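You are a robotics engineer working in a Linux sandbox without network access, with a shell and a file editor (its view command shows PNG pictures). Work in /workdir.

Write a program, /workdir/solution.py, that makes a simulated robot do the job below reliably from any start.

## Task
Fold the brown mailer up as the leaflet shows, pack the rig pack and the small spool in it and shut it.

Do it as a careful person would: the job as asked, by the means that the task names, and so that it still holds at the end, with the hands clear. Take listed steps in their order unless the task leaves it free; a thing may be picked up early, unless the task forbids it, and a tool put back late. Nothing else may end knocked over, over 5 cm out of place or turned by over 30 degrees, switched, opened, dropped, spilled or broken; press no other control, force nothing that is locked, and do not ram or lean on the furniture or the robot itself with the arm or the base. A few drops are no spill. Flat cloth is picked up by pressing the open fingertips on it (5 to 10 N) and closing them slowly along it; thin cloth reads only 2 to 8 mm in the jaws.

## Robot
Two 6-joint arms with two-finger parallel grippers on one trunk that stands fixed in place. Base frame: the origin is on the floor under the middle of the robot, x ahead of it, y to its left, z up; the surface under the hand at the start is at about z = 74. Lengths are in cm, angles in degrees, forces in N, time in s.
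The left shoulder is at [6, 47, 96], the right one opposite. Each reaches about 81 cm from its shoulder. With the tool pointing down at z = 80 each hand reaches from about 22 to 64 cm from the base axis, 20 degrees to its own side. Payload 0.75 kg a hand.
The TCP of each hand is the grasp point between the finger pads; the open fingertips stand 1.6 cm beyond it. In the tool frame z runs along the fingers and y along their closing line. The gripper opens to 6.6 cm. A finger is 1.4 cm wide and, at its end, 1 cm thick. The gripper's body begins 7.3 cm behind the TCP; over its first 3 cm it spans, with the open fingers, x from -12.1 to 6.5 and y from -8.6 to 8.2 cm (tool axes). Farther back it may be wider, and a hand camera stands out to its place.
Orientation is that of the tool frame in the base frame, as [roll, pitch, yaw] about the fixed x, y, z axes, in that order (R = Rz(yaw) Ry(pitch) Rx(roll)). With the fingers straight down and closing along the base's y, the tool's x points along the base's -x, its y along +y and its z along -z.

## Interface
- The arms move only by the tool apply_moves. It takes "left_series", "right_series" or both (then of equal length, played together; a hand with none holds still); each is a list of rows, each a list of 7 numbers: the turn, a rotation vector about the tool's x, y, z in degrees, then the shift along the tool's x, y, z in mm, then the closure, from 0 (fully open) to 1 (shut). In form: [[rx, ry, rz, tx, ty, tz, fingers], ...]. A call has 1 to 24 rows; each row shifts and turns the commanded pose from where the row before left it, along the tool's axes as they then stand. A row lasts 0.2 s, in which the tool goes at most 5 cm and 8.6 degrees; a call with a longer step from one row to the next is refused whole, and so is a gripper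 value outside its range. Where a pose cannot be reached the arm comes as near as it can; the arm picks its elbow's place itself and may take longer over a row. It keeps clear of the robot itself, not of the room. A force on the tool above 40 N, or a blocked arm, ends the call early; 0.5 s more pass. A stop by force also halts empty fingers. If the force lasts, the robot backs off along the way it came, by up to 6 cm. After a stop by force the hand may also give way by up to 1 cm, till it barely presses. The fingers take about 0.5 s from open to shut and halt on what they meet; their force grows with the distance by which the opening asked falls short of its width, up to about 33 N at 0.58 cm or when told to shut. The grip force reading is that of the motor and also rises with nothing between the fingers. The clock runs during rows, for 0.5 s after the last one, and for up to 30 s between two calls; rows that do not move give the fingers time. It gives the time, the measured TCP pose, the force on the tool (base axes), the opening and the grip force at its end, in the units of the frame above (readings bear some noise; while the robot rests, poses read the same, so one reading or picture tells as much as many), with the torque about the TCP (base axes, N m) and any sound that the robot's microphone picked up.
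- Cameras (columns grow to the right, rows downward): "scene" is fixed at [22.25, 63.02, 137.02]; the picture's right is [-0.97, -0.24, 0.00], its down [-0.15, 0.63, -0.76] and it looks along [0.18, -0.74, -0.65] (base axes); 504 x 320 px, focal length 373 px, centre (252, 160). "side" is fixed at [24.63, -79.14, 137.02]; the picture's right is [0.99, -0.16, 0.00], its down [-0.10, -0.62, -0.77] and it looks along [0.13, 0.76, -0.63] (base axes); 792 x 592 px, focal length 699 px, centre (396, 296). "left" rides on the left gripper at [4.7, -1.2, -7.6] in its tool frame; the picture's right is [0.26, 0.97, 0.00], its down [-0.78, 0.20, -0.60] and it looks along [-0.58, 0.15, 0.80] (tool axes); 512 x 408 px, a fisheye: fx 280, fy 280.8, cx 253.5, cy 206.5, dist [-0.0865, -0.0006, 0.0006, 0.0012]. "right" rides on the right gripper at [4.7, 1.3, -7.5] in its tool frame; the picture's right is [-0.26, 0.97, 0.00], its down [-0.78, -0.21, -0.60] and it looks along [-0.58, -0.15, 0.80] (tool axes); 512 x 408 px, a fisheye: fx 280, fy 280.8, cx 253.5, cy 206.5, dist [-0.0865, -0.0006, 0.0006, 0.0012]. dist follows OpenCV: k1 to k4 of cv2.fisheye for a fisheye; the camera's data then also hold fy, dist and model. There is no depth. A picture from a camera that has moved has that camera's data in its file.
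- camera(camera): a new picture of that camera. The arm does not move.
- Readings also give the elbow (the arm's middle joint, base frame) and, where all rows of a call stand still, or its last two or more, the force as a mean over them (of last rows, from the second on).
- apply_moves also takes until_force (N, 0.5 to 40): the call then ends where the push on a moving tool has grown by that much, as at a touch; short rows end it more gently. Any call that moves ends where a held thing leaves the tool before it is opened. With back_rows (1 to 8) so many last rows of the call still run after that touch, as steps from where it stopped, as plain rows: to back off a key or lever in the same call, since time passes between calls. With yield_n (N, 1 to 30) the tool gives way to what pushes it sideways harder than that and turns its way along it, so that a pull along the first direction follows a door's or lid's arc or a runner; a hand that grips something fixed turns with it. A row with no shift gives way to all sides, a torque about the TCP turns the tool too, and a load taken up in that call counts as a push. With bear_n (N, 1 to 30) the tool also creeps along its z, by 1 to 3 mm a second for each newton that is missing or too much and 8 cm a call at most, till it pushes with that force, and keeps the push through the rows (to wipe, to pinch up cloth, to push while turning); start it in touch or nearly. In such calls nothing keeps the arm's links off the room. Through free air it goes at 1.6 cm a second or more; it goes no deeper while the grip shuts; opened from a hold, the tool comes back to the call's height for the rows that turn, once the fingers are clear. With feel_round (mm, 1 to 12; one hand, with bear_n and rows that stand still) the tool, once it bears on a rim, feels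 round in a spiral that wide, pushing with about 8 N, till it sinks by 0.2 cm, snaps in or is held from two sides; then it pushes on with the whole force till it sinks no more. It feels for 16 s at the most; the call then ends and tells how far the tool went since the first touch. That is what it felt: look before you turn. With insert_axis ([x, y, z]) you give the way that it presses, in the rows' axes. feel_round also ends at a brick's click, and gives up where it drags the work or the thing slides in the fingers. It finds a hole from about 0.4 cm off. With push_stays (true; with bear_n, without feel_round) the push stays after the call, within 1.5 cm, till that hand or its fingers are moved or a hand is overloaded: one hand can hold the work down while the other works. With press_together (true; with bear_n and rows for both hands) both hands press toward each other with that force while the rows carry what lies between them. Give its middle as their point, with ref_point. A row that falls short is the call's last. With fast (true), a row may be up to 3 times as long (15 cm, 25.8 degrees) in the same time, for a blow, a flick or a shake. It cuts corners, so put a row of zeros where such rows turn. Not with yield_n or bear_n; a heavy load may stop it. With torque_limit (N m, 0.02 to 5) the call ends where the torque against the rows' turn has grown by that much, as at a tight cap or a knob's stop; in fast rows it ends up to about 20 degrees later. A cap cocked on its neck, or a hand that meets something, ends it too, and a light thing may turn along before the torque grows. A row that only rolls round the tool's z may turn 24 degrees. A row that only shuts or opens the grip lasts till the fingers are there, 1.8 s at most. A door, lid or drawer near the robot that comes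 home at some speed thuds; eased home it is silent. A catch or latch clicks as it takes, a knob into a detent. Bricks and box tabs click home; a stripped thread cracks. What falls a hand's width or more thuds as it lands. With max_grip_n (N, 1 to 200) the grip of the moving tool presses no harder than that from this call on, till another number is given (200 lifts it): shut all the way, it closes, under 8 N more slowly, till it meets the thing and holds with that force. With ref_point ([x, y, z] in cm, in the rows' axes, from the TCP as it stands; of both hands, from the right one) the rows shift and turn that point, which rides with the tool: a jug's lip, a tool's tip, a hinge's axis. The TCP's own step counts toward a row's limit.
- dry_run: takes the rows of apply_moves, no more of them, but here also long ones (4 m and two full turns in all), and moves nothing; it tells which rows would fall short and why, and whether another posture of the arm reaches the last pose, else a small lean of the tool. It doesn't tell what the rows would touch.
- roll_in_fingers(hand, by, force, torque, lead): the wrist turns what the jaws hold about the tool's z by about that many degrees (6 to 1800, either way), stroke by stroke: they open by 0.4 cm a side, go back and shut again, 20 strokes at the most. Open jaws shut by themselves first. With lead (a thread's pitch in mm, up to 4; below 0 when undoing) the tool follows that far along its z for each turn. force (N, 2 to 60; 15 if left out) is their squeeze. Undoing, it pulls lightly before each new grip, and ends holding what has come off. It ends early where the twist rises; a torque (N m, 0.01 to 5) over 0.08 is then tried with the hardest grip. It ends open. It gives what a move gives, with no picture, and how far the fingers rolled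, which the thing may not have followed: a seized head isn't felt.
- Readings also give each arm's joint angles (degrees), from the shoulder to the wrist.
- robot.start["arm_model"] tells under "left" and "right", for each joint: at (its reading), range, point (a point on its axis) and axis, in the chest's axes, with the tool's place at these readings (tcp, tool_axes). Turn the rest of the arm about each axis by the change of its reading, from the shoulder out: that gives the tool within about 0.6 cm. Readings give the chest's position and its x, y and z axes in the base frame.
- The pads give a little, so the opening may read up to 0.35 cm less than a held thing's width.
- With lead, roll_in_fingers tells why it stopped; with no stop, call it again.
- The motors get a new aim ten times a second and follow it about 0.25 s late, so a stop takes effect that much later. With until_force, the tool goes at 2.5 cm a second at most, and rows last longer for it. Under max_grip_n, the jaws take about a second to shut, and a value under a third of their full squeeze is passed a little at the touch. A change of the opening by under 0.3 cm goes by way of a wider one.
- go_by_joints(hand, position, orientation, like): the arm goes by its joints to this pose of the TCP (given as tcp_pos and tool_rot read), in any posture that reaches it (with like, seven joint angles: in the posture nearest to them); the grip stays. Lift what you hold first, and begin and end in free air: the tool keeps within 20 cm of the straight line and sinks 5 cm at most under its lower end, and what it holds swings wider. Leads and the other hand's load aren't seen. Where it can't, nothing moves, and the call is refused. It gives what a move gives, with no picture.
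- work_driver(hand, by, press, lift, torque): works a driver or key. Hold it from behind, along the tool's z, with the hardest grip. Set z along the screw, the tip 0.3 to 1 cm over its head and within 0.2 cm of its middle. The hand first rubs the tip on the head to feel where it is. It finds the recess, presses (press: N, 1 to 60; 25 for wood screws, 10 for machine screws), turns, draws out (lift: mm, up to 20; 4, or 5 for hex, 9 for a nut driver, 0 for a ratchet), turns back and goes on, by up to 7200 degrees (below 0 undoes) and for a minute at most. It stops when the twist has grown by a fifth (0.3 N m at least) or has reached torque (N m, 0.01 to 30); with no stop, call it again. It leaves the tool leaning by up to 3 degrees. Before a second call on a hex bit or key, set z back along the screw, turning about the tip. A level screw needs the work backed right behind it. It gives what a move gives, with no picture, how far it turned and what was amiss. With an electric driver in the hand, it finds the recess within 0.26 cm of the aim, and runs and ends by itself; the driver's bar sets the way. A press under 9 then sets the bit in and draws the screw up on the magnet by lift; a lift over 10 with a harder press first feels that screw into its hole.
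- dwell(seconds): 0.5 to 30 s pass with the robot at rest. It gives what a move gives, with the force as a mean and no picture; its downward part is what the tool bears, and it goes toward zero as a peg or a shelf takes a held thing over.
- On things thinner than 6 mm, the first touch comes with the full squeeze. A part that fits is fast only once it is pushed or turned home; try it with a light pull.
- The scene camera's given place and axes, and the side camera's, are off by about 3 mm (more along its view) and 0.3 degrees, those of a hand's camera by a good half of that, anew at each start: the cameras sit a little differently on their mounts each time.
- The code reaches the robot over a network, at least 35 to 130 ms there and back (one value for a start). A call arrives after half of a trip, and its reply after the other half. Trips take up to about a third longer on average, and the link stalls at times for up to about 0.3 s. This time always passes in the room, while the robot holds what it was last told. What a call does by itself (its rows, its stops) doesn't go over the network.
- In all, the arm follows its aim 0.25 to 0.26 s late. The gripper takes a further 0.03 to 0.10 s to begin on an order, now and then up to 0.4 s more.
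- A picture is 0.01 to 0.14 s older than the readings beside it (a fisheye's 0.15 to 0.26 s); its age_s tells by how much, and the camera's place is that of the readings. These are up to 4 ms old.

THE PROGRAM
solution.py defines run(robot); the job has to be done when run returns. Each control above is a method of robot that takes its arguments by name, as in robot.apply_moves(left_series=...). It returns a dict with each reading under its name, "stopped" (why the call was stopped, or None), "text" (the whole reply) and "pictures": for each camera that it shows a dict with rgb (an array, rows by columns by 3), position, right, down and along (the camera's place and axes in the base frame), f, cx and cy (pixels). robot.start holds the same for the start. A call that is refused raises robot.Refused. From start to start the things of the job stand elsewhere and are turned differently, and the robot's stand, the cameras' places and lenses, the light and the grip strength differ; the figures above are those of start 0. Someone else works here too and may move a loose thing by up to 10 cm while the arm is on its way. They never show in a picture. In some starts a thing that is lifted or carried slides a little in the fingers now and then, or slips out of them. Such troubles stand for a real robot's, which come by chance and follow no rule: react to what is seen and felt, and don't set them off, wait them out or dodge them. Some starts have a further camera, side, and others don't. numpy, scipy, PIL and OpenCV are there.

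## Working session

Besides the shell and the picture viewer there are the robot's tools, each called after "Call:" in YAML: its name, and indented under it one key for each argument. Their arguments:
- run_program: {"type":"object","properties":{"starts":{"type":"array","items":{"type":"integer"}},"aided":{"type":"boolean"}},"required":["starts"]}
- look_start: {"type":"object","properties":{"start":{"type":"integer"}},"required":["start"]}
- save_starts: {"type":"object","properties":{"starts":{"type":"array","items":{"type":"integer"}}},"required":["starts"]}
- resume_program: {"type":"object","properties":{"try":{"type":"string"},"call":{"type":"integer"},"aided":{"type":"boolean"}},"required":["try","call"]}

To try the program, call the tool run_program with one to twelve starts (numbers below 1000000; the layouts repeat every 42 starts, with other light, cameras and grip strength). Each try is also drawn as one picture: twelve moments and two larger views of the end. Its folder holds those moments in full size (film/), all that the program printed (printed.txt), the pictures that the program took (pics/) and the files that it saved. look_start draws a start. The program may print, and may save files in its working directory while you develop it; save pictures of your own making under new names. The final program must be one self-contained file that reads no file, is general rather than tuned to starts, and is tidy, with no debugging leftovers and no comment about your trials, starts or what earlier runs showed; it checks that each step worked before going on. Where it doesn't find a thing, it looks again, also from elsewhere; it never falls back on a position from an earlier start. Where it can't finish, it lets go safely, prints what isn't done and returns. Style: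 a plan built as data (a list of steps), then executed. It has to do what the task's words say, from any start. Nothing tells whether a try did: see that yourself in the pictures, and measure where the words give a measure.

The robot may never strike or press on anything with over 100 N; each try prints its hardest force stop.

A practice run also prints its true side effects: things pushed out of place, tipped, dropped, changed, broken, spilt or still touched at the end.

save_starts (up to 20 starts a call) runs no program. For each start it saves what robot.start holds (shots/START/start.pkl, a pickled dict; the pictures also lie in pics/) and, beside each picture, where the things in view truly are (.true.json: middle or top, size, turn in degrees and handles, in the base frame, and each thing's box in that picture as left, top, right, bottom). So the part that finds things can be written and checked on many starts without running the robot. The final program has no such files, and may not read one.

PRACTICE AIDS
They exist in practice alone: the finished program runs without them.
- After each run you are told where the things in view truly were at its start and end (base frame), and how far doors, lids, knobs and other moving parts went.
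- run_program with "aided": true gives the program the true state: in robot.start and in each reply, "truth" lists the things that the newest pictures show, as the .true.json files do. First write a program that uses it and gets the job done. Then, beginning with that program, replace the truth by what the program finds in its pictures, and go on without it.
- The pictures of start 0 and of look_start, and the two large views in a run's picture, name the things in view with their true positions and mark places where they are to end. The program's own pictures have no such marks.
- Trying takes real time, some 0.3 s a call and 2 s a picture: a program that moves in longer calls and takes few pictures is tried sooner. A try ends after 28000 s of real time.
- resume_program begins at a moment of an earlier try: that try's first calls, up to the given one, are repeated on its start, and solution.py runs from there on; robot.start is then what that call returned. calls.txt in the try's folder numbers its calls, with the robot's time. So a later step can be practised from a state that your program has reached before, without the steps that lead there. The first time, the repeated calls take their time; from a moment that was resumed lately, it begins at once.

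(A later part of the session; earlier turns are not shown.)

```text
truly, at the start (base frame, cm): brown mailer middle [42.2, 9.3, 74.1], turned -62.0 degrees; rig pack middle [48.8, -25.0, 75.7], turned 10.0 degrees; brown mailer inside top [42.5, 9.5, 74.3], turned -62.0 degrees; small spool middle [50.5, -34.1, 75.7], turned 10.0 degrees; order board middle [49.6, -29.4, 74.4], turned 10.0 degrees; brown mailer front wall middle [35.1, 5.5, 74.1], turned to 0.0 degrees (shut 90.0, open 0.0); brown mailer left front ear middle [30.1, 15.0, 74.1], turned to -0.0 degrees (shut 90.0, open 0.0); brown mailer left outer wall middle [36.6, 19.6, 74.1], turned to -0.0 degrees (shut 90.0, open 0.0); brown mailer right front ear middle [40.3, -3.9, 74.1], turned to -0.0 degrees (shut 90.0, open 0.0); brown mailer left wall top middle [35.1, 22.5, 74.1], turned to -0.0 degrees (shut 90.0, open 0.0); brown mailer back wall middle [49.3, 13.1, 74.1], turned to -0.0 degrees (shut 90.0, open 0.0); brown mailer right outer wall middle [47.8, -1.1, 74.1], turned to -0.0 degrees (shut 90.0, open 0.0); blue beaded hook middle [41.2, -47.6, 75.6], turned -96.0 degrees; brown mailer left inner wall middle [33.6, 25.3, 74.1], turned to -0.0 degrees (shut 90.0, open 0.0); brown mailer left back ear middle [44.1, 22.5, 74.1], turned to 0.0 degrees (shut 90.0, open 0.0); yellow beaded hook middle [32.7, -45.8, 75.6], turned -82.0 degrees
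truly, at the end (base frame, cm): brown mailer middle [32.1, 10.3, 74.1], turned -100.0 degrees; rig pack middle [31.3, 14.1, 75.1], turned -7.0 degrees; brown mailer inside top [32.5, 10.2, 74.3], turned -100.0 degrees; small spool middle [30.6, 7.8, 75.1], turned -58.0 degrees; blue beaded hook middle [41.2, -47.6, 75.6], turned -96.0 degrees; yellow beaded hook middle [32.7, -45.8, 75.6], turned -82.0 degrees; red beaded hook middle [50.9, -46.2, 75.6], turned -76.0 degrees; brown mailer left wall top middle [33.6, 18.7, 80.0], turned to 86.6 degrees (shut 90.0, open 0.0); order board middle [49.6, -29.4, 74.4], turned 10.0 degrees; yellow rig braid middle [34.0, -56.3, 75.0]; blue rig braid middle [42.0, -57.8, 75.0]; rig parts board middle [42.0, -57.5, 74.7], turned -90.0 degrees; brown mailer left outer wall middle [33.7, 19.0, 77.1], turned to 89.5 degrees (shut 90.0, open 0.0); brown mailer left back ear middle [36.7, 18.1, 77.1], turned to 89.4 degrees (shut 90.0, open 0.0); brown mailer left lid wing middle [34.0, 17.7, 77.9], turned to 92.9 degrees (shut 90.0, open 0.0); brown mailer left inner wall middle [33.5, 18.3, 77.2], turned to 92.7 degrees (shut 90.0, open 0.0)
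truly, parts that move: brown mailer front wall turns from 90 (shut) to 0 (open) degrees: 0 at the start, 0 to 152 on the way, 83.8 at the end; brown mailer left front ear turns from 90 (shut) to 0 (open) degrees: -0 at the start, -40 to 142 on the way, 89.4 at the end; brown mailer left outer wall turns from 90 (shut) to 0 (open) degrees: -0 at the start, -0 to 90.5 on the way, 89.5 at the end; brown mailer right front ear turns from 90 (shut) to 0 (open) degrees: -0 at the start, -40 to 165.2 on the way, 89.4 at the end; brown mailer left wall top turns from 90 (shut) to 0 (open) degrees: -0 at the start, -0 to 98.2 on the way, 86.6 at the end; brown mailer back wall turns from 90 (shut) to 0 (open) degrees: -0 at the start, -0.1 to 133.4 on the way, 85.8 at the end; brown mailer right outer wall turns from 90 (shut) to 0 (open) degrees: -0 at the start, -1.1 to 90.5 on the way, 89.5 at the end; brown mailer left inner wall turns from 90 (shut) to 0 (open) degrees: -0 at the start, -0 to 109.8 on the way, 92.7 at the end

start 88: the program ran to its end; ended at 698 s after 461 calls; force stops 0; side effects: none; picture: runs/092_start88/film.png
truly, at the start (base frame, cm): brown mailer middle [30.9, 6.6, 74.1], turned -57.0 degrees; rig pack middle [48.0, -28.4, 75.7], turned 74.0 degrees; brown mailer inside top [31.2, 6.8, 74.3], turned -57.0 degrees; small spool middle [56.9, -31.0, 75.7], turned 74.0 degrees; brown mailer back wall middle [37.6, 11.0, 74.1], turned to -0.0 degrees (shut 90.0, open 0.0); brown mailer right back ear middle [43.4, 2.0, 74.1], turned to 0.0 degrees (shut 90.0, open 0.0); brown mailer right outer wall middle [37.4, -3.2, 74.1], turned to -0.0 degrees (shut 90.0, open 0.0); brown mailer lid middle [44.2, 15.4, 74.1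], turned to -0.0 degrees (shut 90.0, open 0.0); brown mailer front wall middle [24.2, 2.2, 74.1], turned to 0.0 degrees (shut 90.0, open 0.0); brown mailer left back ear middle [31.6, 19.9, 74.1], turned to 0.0 degrees (shut 90.0, open 0.0); brown mailer left outer wall middle [24.4, 16.4, 74.1], turned to -0.0 degrees (shut 90.0, open 0.0); brown mailer right wall top middle [39.2, -5.9, 74.1], turned to -0.0 degrees (shut 90.0, open 0.0); order board middle [52.3, -29.7, 74.4], turned 74.0 degrees; brown mailer right lid wing middle [49.6, 7.2, 74.1], turned to 0.0 degrees (shut 90.0, open 0.0); brown mailer right front ear middle [30.2, -6.7, 74.1], turned to -0.0 degrees (shut 90.0, open 0.0); brown mailer right inner wall middle [40.9, -8.5, 74.1], turned to -0.0 degrees (shut 90.0, open 0.0)
truly, at the end (base frame, cm): brown mailer middle [31.4, 10.3, 74.1], turned -97.0 degrees; red beaded hook middle [45.9, -46.2, 75.6], turned -76.0 degrees; blue beaded hook middle [36.2, -47.6, 75.6], turned -96.0 degrees; yellow beaded hook middle [27.7, -45.8, 75.6], turned -82.0 degrees; brown mailer left wall top middle [32.5, 18.8, 80.0], turned to 89.8 degrees (shut 90.0, open 0.0); order board middle [52.3, -29.7, 74.4], turned 74.0 degrees; red rig braid middle [45.8, -56.9, 75.0]; blue rig braid middle [37.0, -57.8, 75.0]; rig parts board middle [37.0, -57.5, 74.7], turned -90.0 degrees; brown mailer left outer wall middle [32.5, 19.1, 77.1], turned to 89.5 degrees (shut 90.0, open 0.0); yellow rig braid middle [29.0, -56.3, 75.0]; brown mailer left lid wing middle [32.9, 17.8, 77.6], turned to 93.0 degrees (shut 90.0, open 0.0); brown mailer left inner wall middle [32.5, 18.4, 77.1], turned to 89.5 degrees (shut 90.0, open 0.0); brown mailer left front ear middle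 [29.4, 19.2, 77.1], turned to 89.4 degrees (shut 90.0, open 0.0); red lead weight middle [46.0, -65.7, 75.7], turned -95.0 degrees; brown mailer lid middle [31.9, 10.3, 79.7], turned to 95.8 degrees (shut 90.0, open 0.0)
truly, parts that move: brown mailer back wall turns from 90 (shut) to 0 (open) degrees: -0 at the start, -0.4 to 134.3 on the way, 86.8 at the end; brown mailer right back ear turns from 90 (shut) to 0 (open) degrees: 0 at the start, -3.7 to 155.4 on the way, 89.4 at the end; brown mailer right outer wall turns from 90 (shut) to 0 (open) degrees: -0 at the start, -0.1 to 90.5 on the way, 89.5 at the end; brown mailer lid turns from 90 (shut) to 0 (open) degrees: -0 at the start, -80.6 to 95.8 on the way, 95.8 at the end; brown mailer front wall turns from 90 (shut) to 0 (open) degrees: 0 at the start, 0 to 148.8 on the way, 84.5 at the end; brown mailer left back ear turns from 90 (shut) to 0 (open) degrees: 0 at the start, -14.8 to 153.3 on the way, 89.4 at the end; brown mailer left outer wall turns from 90 (shut) to 0 (open) degrees: -0 at the start, -0 to 90.5 on the way, 89.5 at the end; brown mailer right wall top turns from 90 (shut) to 0 (open) degrees: -0 at the start, -0.2 to 93.9 on the way, 92.9 at the end

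start 89: the program ran to its end; ended at 802 s after 426 calls; force stops 0; side effects: none; picture: runs/092_start89/film.png
truly, at the start (base frame, cm): brown mailer middle [36.6, 16.7, 74.1], turned -69.0 degrees; rig pack middle [44.3, -14.1, 75.7], turned -111.0 degrees; brown mailer inside top [36.9, 16.8, 74.3], turned -69.0 degrees; small spool middle [35.6, -10.8, 75.7], turned -111.0 degrees; order board middle [40.1, -12.5, 74.4], turned -111.0 degrees; brown mailer right inner wall middle [43.2, -0.2, 74.1], turned to -0.0 degrees (shut 90.0, open 0.0); brown mailer right front ear middle [33.1, 3.8, 74.1], turned to -0.0 degrees (shut 90.0, open 0.0); brown mailer right wall top middle [42.0, 2.7, 74.1], turned to -0.0 degrees (shut 90.0, open 0.0); brown mailer right outer wall middle [40.9, 5.8, 74.1], turned to -0.0 degrees (shut 90.0, open 0.0); brown mailer front wall middle [29.1, 13.8, 74.1], turned to 0.0 degrees (shut 90.0, open 0.0); brown mailer left front ear middle [25.3, 23.8, 74.1], turned to -0.0 degrees (shut 90.0, open 0.0); brown mailer right back ear middle [47.8, 9.6, 74.1], turned to 0.0 degrees (shut 90.0, open 0.0); brown mailer left outer wall middle [32.3, 27.6, 74.1], turned to -0.0 degrees (shut 90.0, open 0.0); brown mailer back wall middle [44.1, 19.6, 74.1], turned to -0.0 degrees (shut 90.0, open 0.0); brown mailer left wall top middle [31.1, 30.6, 74.1], turned to -0.0 degrees (shut 90.0, open 0.0); yellow beaded hook middle [27.7, -30.8, 75.6], turned -82.0 degrees
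truly, at the end (base frame, cm): brown mailer middle [31.1, 10.8, 74.1], turned -97.0 degrees; blue rig braid middle [37.0, -42.8, 75.0]; blue beaded hook middle [36.2, -32.6, 75.6], turned -96.0 degrees; red rig braid middle [45.8, -41.9, 75.0]; red beaded hook middle [45.9, -31.2, 75.6], turned -76.0 degrees; rig parts board middle [37.0, -42.5, 74.7], turned -90.0 degrees; red lead weight middle [46.0, -50.7, 75.7], turned -95.0 degrees; yellow rig braid middle [29.0, -41.3, 75.0]; blue lead weight middle [37.0, -52.2, 75.7], turned -80.0 degrees; yellow lead weight middle [29.6, -49.7, 75.7], turned -104.0 degrees; yellow beaded hook middle [27.7, -30.8, 75.6], turned -82.0 degrees; brown mailer left wall top middle [32.2, 19.2, 79.9], turned to 92.2 degrees (shut 90.0, open 0.0); brown mailer left outer wall middle [32.2, 19.5, 77.1], turned to 89.5 degrees (shut 90.0, open 0.0); brown mailer left lid wing middle [32.5, 18.2, 77.6], turned to 92.9 degrees (shut 90.0, open 0.0); brown mailer left inner wall middle [32.2, 18.8, 77.1], turned to 87.1 degrees (shut 90.0, open 0.0); brown mailer left front ear middle [29.0, 19.6, 77.1], turned to 89.4 degrees (shut 90.0, open 0.0)
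truly, parts that move: brown mailer right inner wall turns from 90 (shut) to 0 (open) degrees: -0 at the start, -0 to 110.9 on the way, 87.2 at the end; brown mailer right front ear turns from 90 (shut) to 0 (open) degrees: -0 at the start, -36.6 to 147.8 on the way, 89.4 at the end; brown mailer right wall top turns from 90 (shut) to 0 (open) degrees: -0 at the start, -0 to 98.3 on the way, 92.1 at the end; brown mailer right outer wall turns from 90 (shut) to 0 (open) degrees: -0 at the start, -1.4 to 90.5 on the way, 89.5 at the end; brown mailer front wall turns from 90 (shut) to 0 (open) degrees: 0 at the start, 0 to 151 on the way, 84.3 at the end; brown mailer left front ear turns from 90 (shut) to 0 (open) degrees: -0 at the start, -36.6 to 155.8 on the way, 89.4 at the end; brown mailer right back ear turns from 90 (shut) to 0 (open) degrees: 0 at the start, -2 to 157.4 on the way, 89.4 at the end; brown mailer left outer wall turns from 90 (shut) to 0 (open) degrees: -0 at the start, -0 to 90.5 on the way, 89.5 at the end

start 90: the program ran to its end; ended at 720 s after 454 calls; force stops 1, the hardest at 40 N; side effects: none; picture: runs/092_start90/film.png
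truly, at the start (base frame, cm): brown mailer middle [34.1, 13.2, 74.1], turned -96.0 degrees; rig pack middle [33.8, -16.4, 75.7], turned 54.0 degrees; brown mailer inside top [34.5, 13.1, 74.3], turned -96.0 degrees; small spool middle [41.3, -21.9, 75.7], turned 54.0 degrees; brown mailer left back ear middle [43.0, 23.1, 74.1], turned to 0.0 degrees (shut 90.0, open 0.0); brown mailer left lid wing middle [50.9, 21.3, 74.1], turned to 0.0 degrees (shut 90.0, open 0.0); brown mailer left outer wall middle [35.2, 24.8, 74.1], turned to -0.0 degrees (shut 90.0, open 0.0); brown mailer back wall middle [42.1, 12.3, 74.1], turned to -0.0 degrees (shut 90.0, open 0.0); brown mailer left wall top middle [35.6, 28.1, 74.1], turned to -0.0 degrees (shut 90.0, open 0.0); brown mailer lid middle [49.9, 11.6, 74.1], turned to -0.0 degrees (shut 90.0, open 0.0); brown mailer left inner wall middle [35.9, 31.2, 74.1], turned to -0.0 degrees (shut 90.0, open 0.0); brown mailer left front ear middle [27.3, 24.6, 74.1], turned to -0.0 degrees (shut 90.0, open 0.0); order board middle [37.4, -19.1, 74.4], turned 54.0 degrees; brown mailer tuck flap middle [57.4, 10.8, 74.1], turned to -0.0 degrees (shut 90.0, open 0.0); brown mailer front wall middle [26.1, 14.0, 74.1], turned to 0.0 degrees (shut 90.0, open 0.0); brown mailer right back ear middle [40.9, 1.7, 74.1], turned to 0.0 degrees (shut 90.0, open 0.0)
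truly, at the end (base frame, cm): brown mailer middle [32.1, 11.0, 74.1], turned -98.0 degrees; red beaded hook middle [45.9, -36.2, 75.6], turned -76.0 degrees; blue beaded hook middle [36.2, -37.6, 75.6], turned -96.0 degrees; red rig braid middle [45.8, -46.9, 75.0]; blue rig braid middle [37.0, -47.8, 75.0]; rig parts board middle [37.0, -47.5, 74.7], turned -90.0 degrees; yellow beaded hook middle [27.7, -35.8, 75.6], turned -82.0 degrees; yellow rig braid middle [29.1, -46.3, 75.0]; brown mailer left wall top middle [33.2, 19.4, 79.9], turned to 91.5 degrees (shut 90.0, open 0.0); red lead weight middle [46.0, -55.7, 75.7], turned -95.0 degrees; blue lead weight middle [37.0, -57.2, 75.7], turned -80.0 degrees; brown mailer left back ear middle [36.2, 19.0, 77.0], turned to 89.4 degrees (shut 90.0, open 0.0); brown mailer left outer wall middle [33.2, 19.7, 77.1], turned to 89.5 degrees (shut 90.0, open 0.0); yellow lead weight middle [29.6, -54.7, 75.7], turned -104.0 degrees; brown mailer left lid wing middle [33.6, 18.4, 77.6], turned to 93.0 degrees (shut 90.0, open 0.0); brown mailer left inner wall middle [33.1, 19.0, 77.1], turned to 87.8 degrees (shut 90.0, open 0.0)
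truly, parts that move: brown mailer left back ear turns from 90 (shut) to 0 (open) degrees: 0 at the start, -15.2 to 152.9 on the way, 89.4 at the end; brown mailer left lid wing turns from 90 (shut) to 0 (open) degrees: 0 at the start, 0 to 162.4 on the way, 93 at the end; brown mailer left outer wall turns from 90 (shut) to 0 (open) degrees: -0 at the start, -0 to 90.5 on the way, 89.5 at the end; brown mailer back wall turns from 90 (shut) to 0 (open) degrees: -0 at the start, -0.2 to 133.5 on the way, 86.4 at the end; brown mailer left wall top turns from 90 (shut) to 0 (open) degrees: -0 at the start, -0 to 95.8 on the way, 91.5 at the end; brown mailer lid turns from 90 (shut) to 0 (open) degrees: -0 at the start, -84 to 96.2 on the way, 96.2 at the end; brown mailer left inner wall turns from 90 (shut) to 0 (open) degrees: -0 at the start, -0 to 111.4 on the way, 87.8 at the end; brown mailer left front ear turns from 90 (shut) to 0 (open) degrees: -0 at the start, -39.2 to 140 on the way, 89.4 at the end

start 91: the program ran to its end; ended at 678 s after 424 calls; force stops 0; side effects: none; picture: runs/092_start91/film.png
truly, at the start (base frame, cm): brown mailer middle [33.1, 13.2, 74.1], turned -72.0 degrees; rig pack middle [37.9, -22.3, 75.7], turned -104.0 degrees; brown mailer inside top [33.5, 13.3, 74.3], turned -72.0 degrees; small spool middle [28.8, -20.2, 75.7], turned -104.0 degrees; order board middle [33.5, -21.3, 74.4], turned -104.0 degrees; brown mailer right inner wall middle [38.6, -4.1, 74.1], turned to -0.0 degrees (shut 90.0, open 0.0); brown mailer right wall top middle [37.6, -1.1, 74.1], turned to -0.0 degrees (shut 90.0, open 0.0); blue beaded hook middle [36.2, -37.6, 75.6], turned -96.0 degrees; red beaded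 hook middle [45.9, -36.2, 75.6], turned -76.0 degrees; brown mailer front wall middle [25.5, 10.7, 74.1], turned to 0.0 degrees (shut 90.0, open 0.0); yellow beaded hook middle [27.7, -35.8, 75.6], turned -82.0 degrees; brown mailer right front ear middle [28.8, 0.5, 74.1], turned to -0.0 degrees (shut 90.0, open 0.0); brown mailer right outer wall middle [36.7, 2.0, 74.1], turned to -0.0 degrees (shut 90.0, open 0.0); brown mailer left front ear middle [22.4, 21.0, 74.1], turned to -0.0 degrees (shut 90.0, open 0.0); brown mailer back wall middle [40.8, 15.6, 74.1], turned to -0.0 degrees (shut 90.0, open 0.0); brown mailer left outer wall middle [29.6, 24.4, 74.1], turned to -0.0 degrees (shut 90.0, open 0.0)
truly, at the end (base frame, cm): brown mailer middle [32.5, 10.5, 74.1], turned -101.0 degrees; red beaded hook middle [45.9, -36.2, 75.6], turned -76.0 degrees; blue beaded hook middle [36.2, -37.6, 75.6], turned -96.0 degrees; red rig braid middle [45.8, -46.9, 75.0]; blue rig braid middle [37.0, -47.8, 75.0]; rig parts board middle [37.0, -47.5, 74.7], turned -90.0 degrees; yellow beaded hook middle [27.7, -35.8, 75.6], turned -82.0 degrees; yellow rig braid middle [29.1, -46.3, 75.0]; red lead weight middle [46.0, -55.7, 75.7], turned -95.0 degrees; brown mailer left wall top middle [34.2, 18.9, 80.0], turned to 89.6 degrees (shut 90.0, open 0.0); blue lead weight middle [37.0, -57.2, 75.7], turned -80.0 degrees; yellow lead weight middle [29.6, -54.7, 75.7], turned -104.0 degrees; brown mailer left outer wall middle [34.2, 19.2, 77.1], turned to 89.5 degrees (shut 90.0, open 0.0); brown mailer left lid wing middle [34.5, 17.9, 77.8], turned to 93.2 degrees (shut 90.0, open 0.0); brown mailer left inner wall middle [34.1, 18.5, 77.1], turned to 89.7 degrees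 (shut 90.0, open 0.0); brown mailer left front ear middle [31.1, 19.5, 77.1], turned to 89.4 degrees (shut 90.0, open 0.0)
truly, parts that move: brown mailer right inner wall turns from 90 (shut) to 0 (open) degrees: -0 at the start, -0.1 to 110.7 on the way, 86.2 at the end; brown mailer right wall top turns from 90 (shut) to 0 (open) degrees: -0 at the start, -0.1 to 97.9 on the way, 93.1 at the end; brown mailer front wall turns from 90 (shut) to 0 (open) degrees: 0 at the start, 0 to 150.3 on the way, 84.5 at the end; brown mailer right front ear turns from 90 (shut) to 0 (open) degrees: -0 at the start, -34 to 141.8 on the way, 89.4 at the end; brown mailer right outer wall turns from 90 (shut) to 0 (open) degrees: -0 at the start, -0.1 to 90.4 on the way, 89.5 at the end; brown mailer left front ear turns from 90 (shut) to 0 (open) degrees: -0 at the start, -34 to 150.1 on the way, 89.4 at the end; brown mailer back wall turns from 90 (shut) to 0 (open) degrees: -0 at the start, -0.2 to 132.9 on the way, 86.3 at the end; brown mailer left outer wall turns from 90 (shut) to 0 (open) degrees: -0 at the start, -0.1 to 90.5 on the way, 89.5 at the end

start 92: the program ran to its end; ended at 702 s after 479 calls; force stops 1, the hardest at 40 N; side effects: none; picture: runs/092_start92/film.png
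truly, at the start (base frame, cm): brown mailer middle [37.9, 9.3, 74.1], turned -60.0 degrees; rig pack middle [46.7, -27.6, 75.7], turned -103.0 degrees; brown mailer inside top [38.3, 9.5, 74.3], turned -60.0 degrees; small spool middle [37.6, -25.5, 75.7], turned -103.0 degrees; order board middle [42.3, -26.6, 74.4], turned -103.0 degrees; brown mailer front wall middle [31.0, 5.3, 74.1], turned to 0.0 degrees (shut 90.0, open 0.0); brown mailer left front ear middle [25.7, 14.7, 74.1], turned to -0.0 degrees (shut 90.0, open 0.0); brown mailer left outer wall middle [32.1, 19.5, 74.1], turned to -0.0 degrees (shut 90.0, open 0.0); brown mailer back wall middle [44.9, 13.3, 74.1], turned to -0.0 degrees (shut 90.0, open 0.0); brown mailer right front ear middle [36.4, -3.9, 74.1], turned to -0.0 degrees (shut 90.0, open 0.0); brown mailer right outer wall middle [43.8, -0.9, 74.1], turned to -0.0 degrees (shut 90.0, open 0.0); brown mailer left wall top middle [30.4, 22.3, 74.1], turned to -0.0 degrees (shut 90.0, open 0.0); brown mailer left back ear middle [39.4, 22.6, 74.1], turned to 0.0 degrees (shut 90.0, open 0.0); brown mailer right inner wall middle [46.9, -6.4, 74.1], turned to -0.0 degrees (shut 90.0, open 0.0); brown mailer right back ear middle [50.1, 3.9, 74.1], turned to 0.0 degrees (shut 90.0, open 0.0); brown mailer right wall top middle [45.4, -3.7, 74.1], turned to -0.0 degrees (shut 90.0, open 0.0)
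truly, at the end (base frame, cm): brown mailer middle [32.2, 10.5, 74.1], turned -99.0 degrees; red beaded hook middle [45.9, -46.2, 75.6], turned -76.0 degrees; blue beaded hook middle [36.2, -47.6, 75.6], turned -96.0 degrees; brown mailer left wall top middle [33.6, 19.0, 80.0], turned to 90.5 degrees (shut 90.0, open 0.0); yellow beaded hook middle [27.7, -45.8, 75.6], turned -82.0 degrees; order board middle [42.3, -26.6, 74.4], turned -103.0 degrees; red rig braid middle [45.8, -56.9, 75.0]; brown mailer left outer wall middle [33.6, 19.3, 77.1], turned to 89.5 degrees (shut 90.0, open 0.0); blue rig braid middle [37.1, -57.8, 75.0]; rig parts board middle [37.0, -57.5, 74.7], turned -90.0 degrees; brown mailer left lid wing middle [33.9, 17.8, 77.7], turned to 97.2 degrees (shut 90.0, open 0.0); brown mailer left inner wall middle [33.5, 18.6, 77.1], turned to 88.8 degrees (shut 90.0, open 0.0); brown mailer left front ear middle [30.4, 19.4, 77.1], turned to 89.4 degrees (shut 90.0, open 0.0); yellow rig braid middle [29.1, -56.3, 75.0]; brown mailer lid middle [32.8, 10.4, 79.8], turned to 95.5 degrees (shut 90.0, open 0.0); red lead weight middle [46.0, -65.7, 75.7], turned -95.0 degrees
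truly, parts that move: brown mailer front wall turns from 90 (shut) to 0 (open) degrees: 0 at the start, 0 to 152.6 on the way, 83.9 at the end; brown mailer left front ear turns from 90 (shut) to 0 (open) degrees: -0 at the start, -42.2 to 90 on the way, 89.4 at the end; brown mailer left outer wall turns from 90 (shut) to 0 (open) degrees: -0 at the start, -0 to 90.5 on the way, 89.5 at the end; brown mailer back wall turns from 90 (shut) to 0 (open) degrees: -0 at the start, -0.1 to 133.3 on the way, 86.4 at the end; brown mailer right front ear turns from 90 (shut) to 0 (open) degrees: -0 at the start, -42.2 to 143.9 on the way, 89.4 at the end; brown mailer right outer wall turns from 90 (shut) to 0 (open) degrees: -0 at the start, -0.1 to 90.5 on the way, 89.5 at the end; brown mailer left wall top turns from 90 (shut) to 0 (open) degrees: -0 at the start, -0 to 99 on the way, 90.5 at the end; brown mailer left back ear turns from 90 (shut) to 0 (open) degrees: 0 at the start, -15.5 to 149 on the way, 89.4 at the end

start 93: the program ran to its end; ended at 721 s after 323 calls; force stops 1, the hardest at 51 N; side effects: post box right inner is still touched; picture: runs/092_start93/film.png
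truly, at the start (base frame, cm): brown mailer middle [41.8, 16.6, 74.1], turned -67.0 degrees; rig pack middle [46.1, -23.7, 75.7], turned 179.0 degrees; brown mailer inside top [42.2, 16.7, 74.3], turned -67.0 degrees; small spool middle [46.2, -14.4, 75.7], turned 179.0 degrees; brown mailer left outer wall middle [37.3, 27.4, 74.1], turned to -0.0 degrees (shut 90.0, open 0.0); brown mailer left front ear middle [30.3, 23.4, 74.1], turned to -0.0 degrees (shut 90.0, open 0.0); brown mailer front wall middle [34.4, 13.5, 74.1], turned to 0.0 degrees (shut 90.0, open 0.0); brown mailer left wall top middle [36.0, 30.4, 74.1], turned to -0.0 degrees (shut 90.0, open 0.0); brown mailer left back ear middle [44.9, 29.5, 74.1], turned to 0.0 degrees (shut 90.0, open 0.0); brown mailer left inner wall middle [34.8, 33.3, 74.1], turned to -0.0 degrees (shut 90.0, open 0.0); brown mailer back wall middle [49.2, 19.7, 74.1], turned to -0.0 degrees (shut 90.0, open 0.0); brown mailer right front ear middle [38.6, 3.6, 74.1], turned to -0.0 degrees (shut 90.0, open 0.0); brown mailer right outer wall middle [46.3, 5.7, 74.1], turned to -0.0 degrees (shut 90.0, open 0.0); order board middle [46.1, -19.2, 74.4], turned 179.0 degrees; brown mailer left lid wing middle [52.7, 31.8, 74.1], turned to 0.0 degrees (shut 90.0, open 0.0); brown mailer lid middle [56.5, 22.7, 74.1], turned to -0.0 degrees (shut 90.0, open 0.0)
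truly, at the end (base frame, cm): brown mailer middle [36.2, -34.6, 85.0], turned -59.0 degrees; rig pack middle [46.6, -25.2, 75.7], turned 171.0 degrees; brown mailer inside top [36.6, -34.5, 84.9], turned -59.0 degrees; small spool middle [49.2, -19.1, 75.7], turned -132.0 degrees; brown mailer right inner wall middle [40.6, -36.1, 101.5], turned to -47.4 degrees (shut 90.0, open 0.0); brown mailer right wall top middle [39.8, -36.4, 98.5], turned to 34.5 degrees (shut 90.0, open 0.0); brown mailer right outer wall middle [39.0, -37.3, 95.6], turned to 36.5 degrees (shut 90.0, open 0.0); brown mailer right front ear middle [35.5, -35.2, 94.7], turned to 84.8 degrees (shut 90.0, open 0.0); brown mailer right back ear middle [41.4, -35.3, 92.9], turned to 89.2 degrees (shut 90.0, open 0.0); brown mailer right lid wing middle [47.5, -29.1, 95.2], turned to 26.9 degrees (shut 90.0, open 0.0); brown mailer back wall middle [41.6, -31.9, 84.7], turned to 87.7 degrees (shut 90.0, open 0.0); brown mailer front wall middle [31.3, -32.0, 87.5], turned to 84.5 degrees (shut 90.0, open 0.0); brown mailer lid middle [45.8, -26.0, 86.2], turned to -42.5 degrees (shut 90.0, open 0.0); brown mailer tuck flap middle [51.5, -21.1, 86.8], turned to -1.0 degrees (shut 90.0, open 0.0); brown mailer left inner wall middle [34.6, -28.7, 78.8], turned to 88.4 degrees (shut 90.0, open 0.0); blue beaded hook middle [41.2, -37.6, 75.6], turned -96.0 degrees
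truly, parts that move: brown mailer left outer wall turns from 90 (shut) to 0 (open) degrees: -0 at the start, -0 to 90.5 on the way, 89.5 at the end; brown mailer left front ear turns from 90 (shut) to 0 (open) degrees: -0 at the start, -22 to 155.5 on the way, 89.4 at the end; brown mailer front wall turns from 90 (shut) to 0 (open) degrees: 0 at the start, -0.5 to 146.3 on the way, 84.5 at the end; brown mailer left wall top turns from 90 (shut) to 0 (open) degrees: -0 at the start, -0.1 to 98 on the way, 91.1 at the end; brown mailer left back ear turns from 90 (shut) to 0 (open) degrees: 0 at the start, -13.3 to 158.5 on the way, 89.4 at the end; brown mailer left inner wall turns from 90 (shut) to 0 (open) degrees: -0 at the start, -0.1 to 110.6 on the way, 88.4 at the end; brown mailer back wall turns from 90 (shut) to 0 (open) degrees: -0 at the start, -0.1 to 133.8 on the way, 87.7 at the end; brown mailer right front ear turns from 90 (shut) to 0 (open) degrees: -0 at the start, -22 to 148.2 on the way, 84.8 at the end
FAILED closing the right side

start 94: the program ran to its end; ended at 787 s after 534 calls; force stops 0; side effects: none; picture: runs/092_start94/film.png
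truly, at the start (base frame, cm): brown mailer middle [36.9, 19.1, 74.1], turned -121.0 degrees; rig pack middle [39.0, -18.9, 75.7], turned 80.0 degrees; brown mailer inside top [37.2, 18.9, 74.3], turned -121.0 degrees; small spool middle [48.1, -20.5, 75.7], turned 80.0 degrees; brown mailer right inner wall middle [27.6, 3.5, 74.1], turned to -0.0 degrees (shut 90.0, open 0.0); brown mailer front wall middle [30.0, 23.2, 74.1], turned to 0.0 degrees (shut 90.0, open 0.0); order board middle [43.4, -19.7, 74.4], turned 80.0 degrees; brown mailer right back ear middle [38.2, 5.9, 74.1], turned to 0.0 degrees (shut 90.0, open 0.0); brown mailer right wall top middle [29.2, 6.2, 74.1], turned to -0.0 degrees (shut 90.0, open 0.0); brown mailer right lid wing middle [45.6, 2.5, 74.1], turned to 0.0 degrees (shut 90.0, open 0.0); brown mailer left front ear middle [35.6, 32.4, 74.1], turned to -0.0 degrees (shut 90.0, open 0.0); brown mailer left outer wall middle [42.9, 29.2, 74.1], turned to -0.0 degrees (shut 90.0, open 0.0); brown mailer back wall middle [43.8, 15.0, 74.1], turned to -0.0 degrees (shut 90.0, open 0.0); brown mailer right outer wall middle [30.9, 9.0, 74.1], turned to -0.0 degrees (shut 90.0, open 0.0); brown mailer right front ear middle [24.6, 13.9, 74.1], turned to -0.0 degrees (shut 90.0, open 0.0); brown mailer left wall top middle [44.5, 32.0, 74.1], turned to -0.0 degrees (shut 90.0, open 0.0)
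truly, at the end (base frame, cm): brown mailer middle [31.1, 10.2, 74.1], turned -100.0 degrees; blue beaded hook middle [41.2, -37.6, 75.6], turned -96.0 degrees; yellow beaded hook middle [32.7, -35.8, 75.6], turned -82.0 degrees; blue rig braid middle [42.0, -47.8, 75.0]; yellow rig braid middle [34.0, -46.3, 75.0]; red beaded hook middle [50.9, -36.2, 75.6], turned -76.0 degrees; rig parts board middle [42.0, -47.5, 74.7], turned -90.0 degrees; red rig braid middle [50.8, -46.9, 75.0]; yellow lead weight middle [34.6, -54.7, 75.7], turned -104.0 degrees; brown mailer left wall top middle [32.5, 18.6, 79.9], turned to 92.0 degrees (shut 90.0, open 0.0); blue lead weight middle [42.0, -57.2, 75.7], turned -80.0 degrees; red lead weight middle [51.0, -55.7, 75.7], turned -95.0 degrees; brown mailer left outer wall middle [32.6, 18.9, 77.1], turned to 89.5 degrees (shut 90.0, open 0.0); brown mailer left inner wall middle [32.4, 18.2, 77.1], turned to 87.3 degrees (shut 90.0, open 0.0); brown mailer left lid wing middle [32.7, 17.4, 77.6], turned to 97.9 degrees (shut 90.0, open 0.0); brown mailer left front ear middle [29.4, 19.1, 77.1], turned to 89.4 degrees (shut 90.0, open 0.0)
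truly, parts that move: brown mailer right inner wall turns from 90 (shut) to 0 (open) degrees: -0 at the start, -0 to 110.4 on the way, 87 at the end; brown mailer front wall turns from 90 (shut) to 0 (open) degrees: 0 at the start, 0 to 154.7 on the way, 84.6 at the end; brown mailer right back ear turns from 90 (shut) to 0 (open) degrees: 0 at the start, -1.8 to 157.9 on the way, 89.4 at the end; brown mailer right wall top turns from 90 (shut) to 0 (open) degrees: -0 at the start, -0 to 98.2 on the way, 92.3 at the end; brown mailer right lid wing turns from 90 (shut) to 0 (open) degrees: 0 at the start, 0 to 172 on the way, 103.3 at the end; brown mailer left front ear turns from 90 (shut) to 0 (open) degrees: -0 at the start, -49.7 to 91.2 on the way, 89.4 at the end; brown mailer left outer wall turns from 90 (shut) to 0 (open) degrees: -0 at the start, -0 to 90.6 on the way, 89.5 at the end; brown mailer back wall turns from 90 (shut) to 0 (open) degrees: -0 at the start, -0 to 133.3 on the way, 88.2 at the end

start 95: the program ran to its end; ended at 694 s after 443 calls; force stops 1, the hardest at 40 N; side effects: none; picture: runs/092_start95/film.png
truly, at the start (base frame, cm): brown mailer middle [40.9, 15.8, 74.1], turned -96.0 degrees; rig pack middle [46.9, -14.2, 75.7], turned -85.0 degrees; brown mailer inside top [41.3, 15.7, 74.3], turned -96.0 degrees; small spool middle [37.6, -15.0, 75.7], turned -85.0 degrees; brown mailer front wall middle [32.9, 16.5, 74.1], turned to 0.0 degrees (shut 90.0, open 0.0); brown mailer back wall middle [48.9, 15.0, 74.1], turned to -0.0 degrees (shut 90.0, open 0.0); brown mailer left outer wall middle [42.0, 27.5, 74.1], turned to -0.0 degrees (shut 90.0, open 0.0); brown mailer left front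 ear middle [34.1, 27.2, 74.1], turned to -0.0 degrees (shut 90.0, open 0.0); brown mailer left back ear middle [49.8, 25.7, 74.1], turned to 0.0 degrees (shut 90.0, open 0.0); brown mailer left wall top middle [42.4, 30.7, 74.1], turned to -0.0 degrees (shut 90.0, open 0.0); brown mailer right outer wall middle [39.7, 4.1, 74.1], turned to -0.0 degrees (shut 90.0, open 0.0); order board middle [42.4, -14.6, 74.4], turned -85.0 degrees; brown mailer right inner wall middle [39.1, -2.3, 74.1], turned to -0.0 degrees (shut 90.0, open 0.0); brown mailer left inner wall middle [42.7, 33.8, 74.1], turned to -0.0 degrees (shut 90.0, open 0.0); brown mailer right front ear middle [32.0, 5.8, 74.1], turned to -0.0 degrees (shut 90.0, open 0.0); brown mailer right back ear middle [47.7, 4.3, 74.1], turned to 0.0 degrees (shut 90.0, open 0.0)
truly, at the end (base frame, cm): brown mailer middle [31.5, 10.7, 74.1], turned -96.0 degrees; blue beaded hook middle [41.2, -37.6, 75.6], turned -96.0 degrees; yellow beaded hook middle [32.7, -35.8, 75.6], turned -82.0 degrees; red beaded hook middle [50.9, -36.2, 75.6], turned -76.0 degrees; blue rig braid middle [42.0, -47.8, 75.0]; yellow rig braid middle [34.0, -46.3, 75.0]; rig parts board middle [42.0, -47.5, 74.7], turned -90.0 degrees; red rig braid middle [50.8, -46.9, 75.0]; brown mailer left wall top middle [32.3, 19.2, 80.0], turned to 89.5 degrees (shut 90.0, open 0.0); yellow lead weight middle [34.6, -54.7, 75.7], turned -104.0 degrees; blue lead weight middle [42.0, -57.2, 75.7], turned -80.0 degrees; brown mailer left back ear middle [35.4, 18.9, 77.1], turned to 89.4 degrees (shut 90.0, open 0.0); brown mailer left outer wall middle [32.4, 19.5, 77.1], turned to 89.5 degrees (shut 90.0, open 0.0); red lead weight middle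 [51.0, -55.7, 75.7], turned -95.0 degrees; brown mailer left lid wing middle [32.9, 18.3, 77.6], turned to 91.8 degrees (shut 90.0, open 0.0); brown mailer left inner wall middle [32.3, 18.8, 77.1], turned to 89.8 degrees (shut 90.0, open 0.0)
truly, parts that move: brown mailer front wall turns from 90 (shut) to 0 (open) degrees: 0 at the start, 0 to 152.8 on the way, 84.1 at the end; brown mailer back wall turns from 90 (shut) to 0 (open) degrees: -0 at the start, -0.2 to 134.1 on the way, 86.2 at the end; brown mailer left outer wall turns from 90 (shut) to 0 (open) degrees: -0 at the start, -0 to 90.4 on the way, 89.5 at the end; brown mailer left front ear turns from 90 (shut) to 0 (open) degrees: -0 at the start, -42.9 to 147.6 on the way, 89.4 at the end; brown mailer left back ear turns from 90 (shut) to 0 (open) degrees: 0 at the start, -14.6 to 149.7 on the way, 89.4 at the end; brown mailer left wall top turns from 90 (shut) to 0 (open) degrees: -0 at the start, -0.1 to 98.8 on the way, 89.5 at the end; brown mailer right outer wall turns from 90 (shut) to 0 (open) degrees: -0 at the start, -1.6 to 90.4 on the way, 89.5 at the end; brown mailer right inner wall turns from 90 (shut) to 0 (open) degrees: -0 at the start, -1 to 109.4 on the way, 87.6 at the end
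```

```bash
cd /workdir; grep -E "STUCK|FAILED|ALL DONE|LOST|stop |Traceback|refused" runs/092_*/log.txt | cut -c6-150; cat /tmp/r1.txt; sed -n '/^tip_up/,$p' runs/092_start93/log.txt | head -60
```

```text
092_start84/log.txt:    stop 95 row 2 (left hand): 40 N 
092_start84/log.txt:    STUCK 
092_start84/log.txt:    stop 153 row 6 (left hand): left the tool
092_start84/log.txt:ALL DONE
092_start85/log.txt:ALL DONE
092_start86/log.txt:ALL DONE
092_start87/log.txt:ALL DONE
092_start88/log.txt:ALL DONE
092_start89/log.txt:ALL DONE
092_start90/log.txt:    stop 37 row 6 (left hand): 40 N 
092_start90/log.txt:    STUCK 
092_start90/log.txt:    stop 152 row 6 (left hand): left the tool
092_start90/log.txt:    stop 433 row 19 (left hand): left the tool
092_start90/log.txt:ALL DONE
092_start91/log.txt:ALL DONE
092_start92/log.txt:    stop 37 row 7 (left hand): 40 N 
092_start92/log.txt:    STUCK 
092_start92/log.txt:    stop 456 row 7 (left hand): left the tool
092_start92/log.txt:ALL DONE
092_start93/log.txt:    stop 263 row 16 (right hand): 51 N 
092_start93/log.txt:    STUCK 
092_start93/log.txt:    stop 265 row 3 (right hand): the arm was blocked
092_start93/log.txt:    @277 36.2,-34.5,-59 back=88 lid=-43 oR=37 tR=34 iR=-47 wL=-3 TILT67 <LOST>
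092_start93/log.txt:    STUCK the mailer is not where it should be
092_start93/log.txt:    @279   TILT67 <LOST>
092_start93/log.txt:    @285   TILT68 <LOST>
092_start93/log.txt:    @289   TILT68 <LOST>
092_start93/log.txt:    STUCK the mailer is not where it should be
092_start93/log.txt:    @291   TILT68 <LOST>
092_start93/log.txt:    @297   TILT68 <LOST>
092_start93/log.txt:    @301   TILT68 <LOST>
092_start93/log.txt:    STUCK the mailer is not where it should be
092_start93/log.txt:    @303   TILT68 <LOST>
092_start93/log.txt:    @309   TILT68 <LOST>
092_start93/log.txt:    @313   TILT68 <LOST>
092_start93/log.txt:    STUCK the mailer is not where it should be
092_start93/log.txt:    @315   TILT68 <LOST>
092_start93/log.txt:    @321   TILT68 <LOST>
092_start93/log.txt:FAILED closing the right side
092_start94/log.txt:    stop 456 row 6 (left hand): left the tool
092_start94/log.txt:    stop 457 stopped (left hand): left the tool
092_start94/log.txt:    STUCK 
092_start94/log.txt:ALL DONE
092_start95/log.txt:    stop 87 row 2 (left hand): 40 N 
092_start95/log.txt:    STUCK 
092_start95/log.txt:ALL DONE
40/82 None
L 51,54,62 5s  
L stuck 5s  
None
R 51,54,62 8s  
R 51,37,67 8s  
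R 85,48,82 8s  
R 51,54,38 9s  
R 51,54,15 10s  
R 51,30,30 16s  
R 52,38,-35 11s  
R 30,15,15 11s  
R 10,3,3 21s  
None
curl 13s  
tuck 0 64 15s  
tuck 32 64 16s  
tuck 49 64 21s  
tuck 49 36 16s  
5/47 None
L 51,54,62 7s  
L stuck 7s  
None
R 51,54,62 13s  
R 51,37,67 9s  
R 85,48,82 11s  
R 51,54,38 10s  
R 51,54,15 10s  
R 51,30,30 11s  
R 52,38,-35 11s  
R 30,15,15 12s  
R 10,3,3 16s  
None
curl 8s  
tuck 0 64 6s  
tuck 32 64 6s  
tuck 49 64 7s  
tuck 49 36 7s  
12/79 None
L 51,54,62 5s  
L stuck 6s  
None
R 51,54,62 11s  
R 51,37,67 11s  
R 85,48,82 7s  
R 51,54,38 11s  
R 51,54,15 12s  
R 51,30,30 8s  
R 52,38,-35 7s  
R 30,15,15 11s  
R 10,3,3 7s  
None
curl 8s  
tuck 0 64 15s  
tuck 32 64 19s  
tuck 49 64 10s  
tuck 49 36 9s  
tip_up c227
    -1,0,0 
    @232 37.0,15.7,-89 lid=-46 beR=3 wR=27  
fold_ear back_earR c236
    35,25,210 
    @239 31.7,13.3,-90 lid=-50 oR=3 tip=10 TILT9 <tL-6>
    @245  back=91 beR=89 wL=3 TILT9 <tL-6>
fold_ear front_earR c247
    15,38,270 
    @249  lid=-45 beR=85 wR=24 TILT9 
    @255  beR=89 feR=85 TILT9 <feR-5>
close_right c257
    -0.4,180,14 
    @259  feR=80 TILT9 <tL-5>
    stop 263 row 16 (right hand): 51 N 
    STUCK 
    stop 265 row 3 (right hand): the arm was blocked
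    @268 31.0,12.9,-93 feR=85 oR=62 tL=91 tR=52 iL=88 iR=-30 wR=27 tip=0 TILT2 <iR+30 tR-16>
tip_up c270
    -1,0,7 
    @277 36.2,-34.5,-59 back=88 lid=-43 oR=37 tR=34 iR=-47 wL=-3 TILT67 <LOST>
    STUCK the mailer is not where it should be
    @279   TILT67 <LOST>
    @285   TILT68 <LOST>
tip_up c286
    -1,0,7 
    @289   TILT68 <LOST>
    STUCK the mailer is not where it should be
    @291   TILT68 <LOST>
    @297   TILT68 <LOST>
tip_up c298
    -1,0,7 
    @301   TILT68 <LOST>
    STUCK the mailer is not where it should be
    @303   TILT68 <LOST>
    @309   TILT68 <LOST>
tip_up c310
    -1,0,7 
    @313   TILT68 <LOST>
    STUCK the mailer is not where it should be
    @315   TILT68 <LOST>
    @321   TILT68 <LOST>
FAILED closing the right side
end call 322 t=700 real=1843/1384
```

View /workdir/runs/092_start93/film.png

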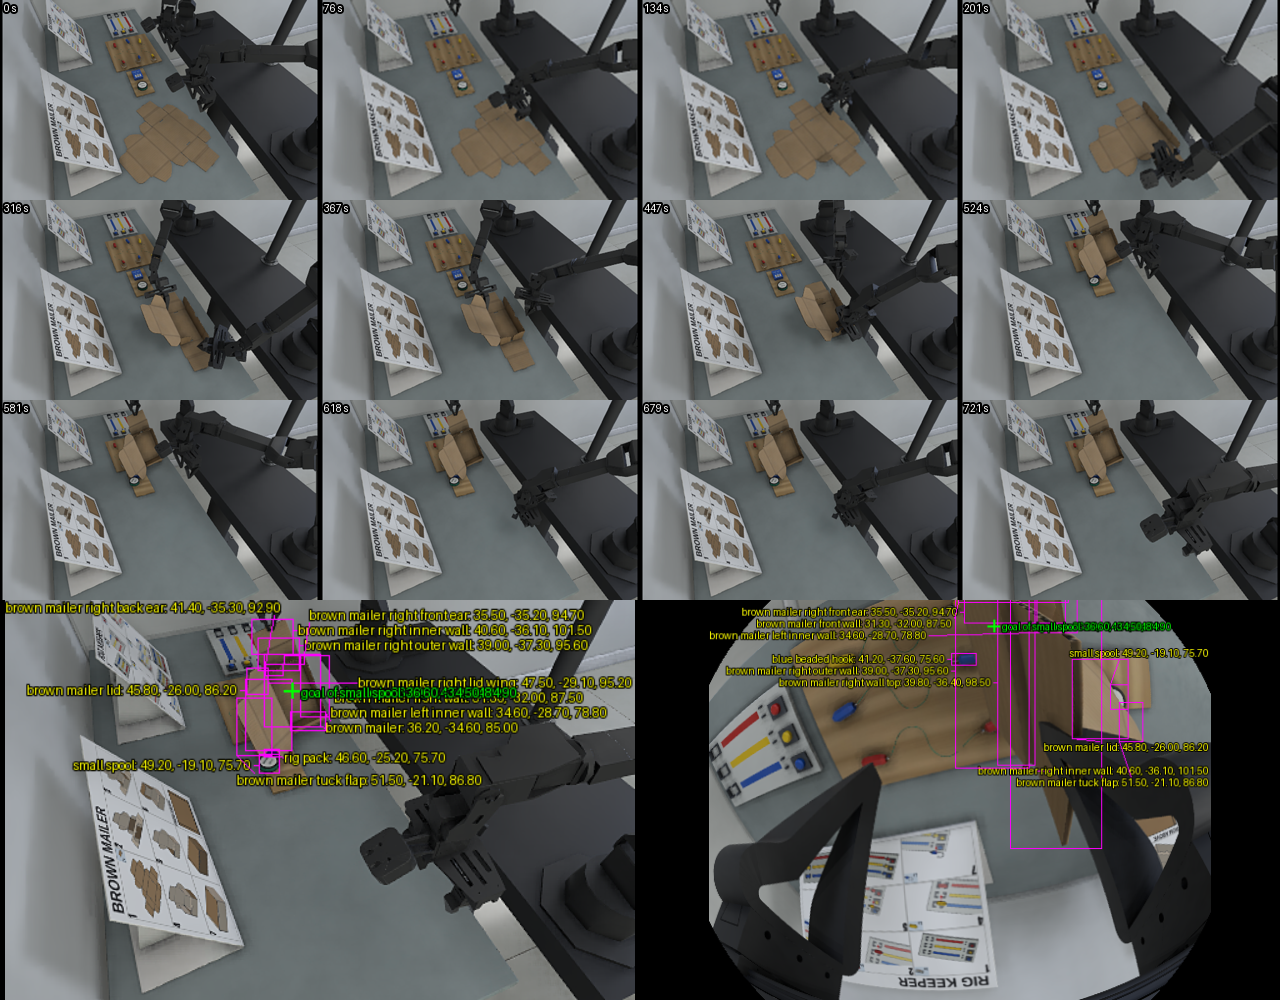

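```bash
cd /workdir; cat tools/final.py | head -30; OMP_NUM_THREADS=1 python tools/final.py runs/092_start{84,85,86,87,88,89,90,91,92,94,95}; sed -n '255,272p' runs/092_start93/calls.txt | cut -c1-260; ls runs/092_start93/pics | tail -60 | tr '\n' ' '
```

```text
import sys,glob,pickle; sys.path[:0]=['/workdir']
from harness import *
for run in sys.argv[1:]:
    A={}
    for f in sorted(glob.glob(run+'/look_*.pkl')): A.update(pickle.load(open(f,'rb'))['known'])
    print(run[5:],' '.join(f'{short(k)}={A.get(k,-1):.0f}' for k in HINGES))
092_start84 front=85 back=88 lid=95 tuck=84 beL=89 beR=89 feL=89 feR=89 oL=90 oR=90 tL=93 tR=93 iL=86 iR=86 wL=93 wR=103
092_start85 front=84 back=85 lid=96 tuck=83 beL=89 beR=89 feL=89 feR=89 oL=90 oR=90 tL=90 tR=91 iL=90 iR=89 wL=93 wR=103
092_start86 front=84 back=85 lid=95 tuck=83 beL=89 beR=89 feL=89 feR=89 oL=90 oR=90 tL=84 tR=91 iL=95 iR=88 wL=93 wR=103
092_start87 front=84 back=86 lid=93 tuck=85 beL=89 beR=89 feL=89 feR=89 oL=90 oR=89 tL=87 tR=91 iL=93 iR=89 wL=93 wR=92
092_start88 front=84 back=87 lid=96 tuck=83 beL=89 beR=89 feL=89 feR=89 oL=90 oR=90 tL=90 tR=93 iL=90 iR=86 wL=93 wR=103
092_start89 front=84 back=88 lid=94 tuck=85 beL=89 beR=89 feL=89 feR=89 oL=90 oR=90 tL=92 tR=92 iL=87 iR=87 wL=93 wR=103
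092_start90 front=84 back=86 lid=96 tuck=83 beL=89 beR=89 feL=89 feR=89 oL=90 oR=90 tL=92 tR=92 iL=88 iR=88 wL=93 wR=103
092_start91 front=84 back=86 lid=94 tuck=84 beL=89 beR=89 feL=89 feR=89 oL=90 oR=90 tL=90 tR=93 iL=90 iR=86 wL=93 wR=103
092_start92 front=84 back=86 lid=96 tuck=83 beL=89 beR=89 feL=89 feR=89 oL=90 oR=90 tL=90 tR=91 iL=89 iR=88 wL=97 wR=103
092_start94 front=85 back=88 lid=94 tuck=85 beL=89 beR=89 feL=89 feR=89 oL=90 oR=90 tL=92 tR=92 iL=87 iR=87 wL=98 wR=103
092_start95 front=84 back=86 lid=96 tuck=82 beL=89 beR=89 feL=89 feR=89 oL=90 oR=90 tL=90 tR=92 iL=90 iR=88 wL=92 wR=103
255 457.2 s camera
256 457.2 s camera
257 457.4 s camera
258 464.2 s apply_moves
259 464.2 s camera
260 464.3 s camera
261 464.4 s camera
262 466.7 s apply_moves
263 470.4 s apply_moves
264 472.0 s apply_moves
265 473.5 s apply_moves
266 474.8 s apply_moves
267 477.2 s apply_moves
268 477.2 s camera
269 477.3 s camera
270 477.4 s camera
271 485.5 s apply_moves
272 486.3 s go_by_joints
303_scene.json 303_scene.png 304_left.json 304_left.png 307_scene.json 307_scene.png 308_left.json 308_left.png 309_scene.json 309_scene.png 310_left.json 310_left.png 313_scene.json 313_scene.png 314_left.json 314_left.png 315_scene.json 315_scene.png 316_left.json 316_left.png 319_scene.json 319_scene.png 320_left.json 320_left.png 321_scene.json 321_scene.png 322_left.json 322_left.png 325_scene.json 325_scene.png 326_left.json 326_left.png 327_scene.json 327_scene.png 328_left.json 328_left.png 331_scene.json 331_scene.png 332_left.json 332_left.png 333_scene.json 333_scene.png 334_left.json 334_left.png 337_scene.json 337_scene.png 338_left.json 338_left.png 339_scene.json 339_scene.png 340_left.json 340_left.png 343_scene.json 343_scene.png 344_left.json 344_left.png 345_scene.json 345_scene.png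 346_left.json 346_left.png 
```

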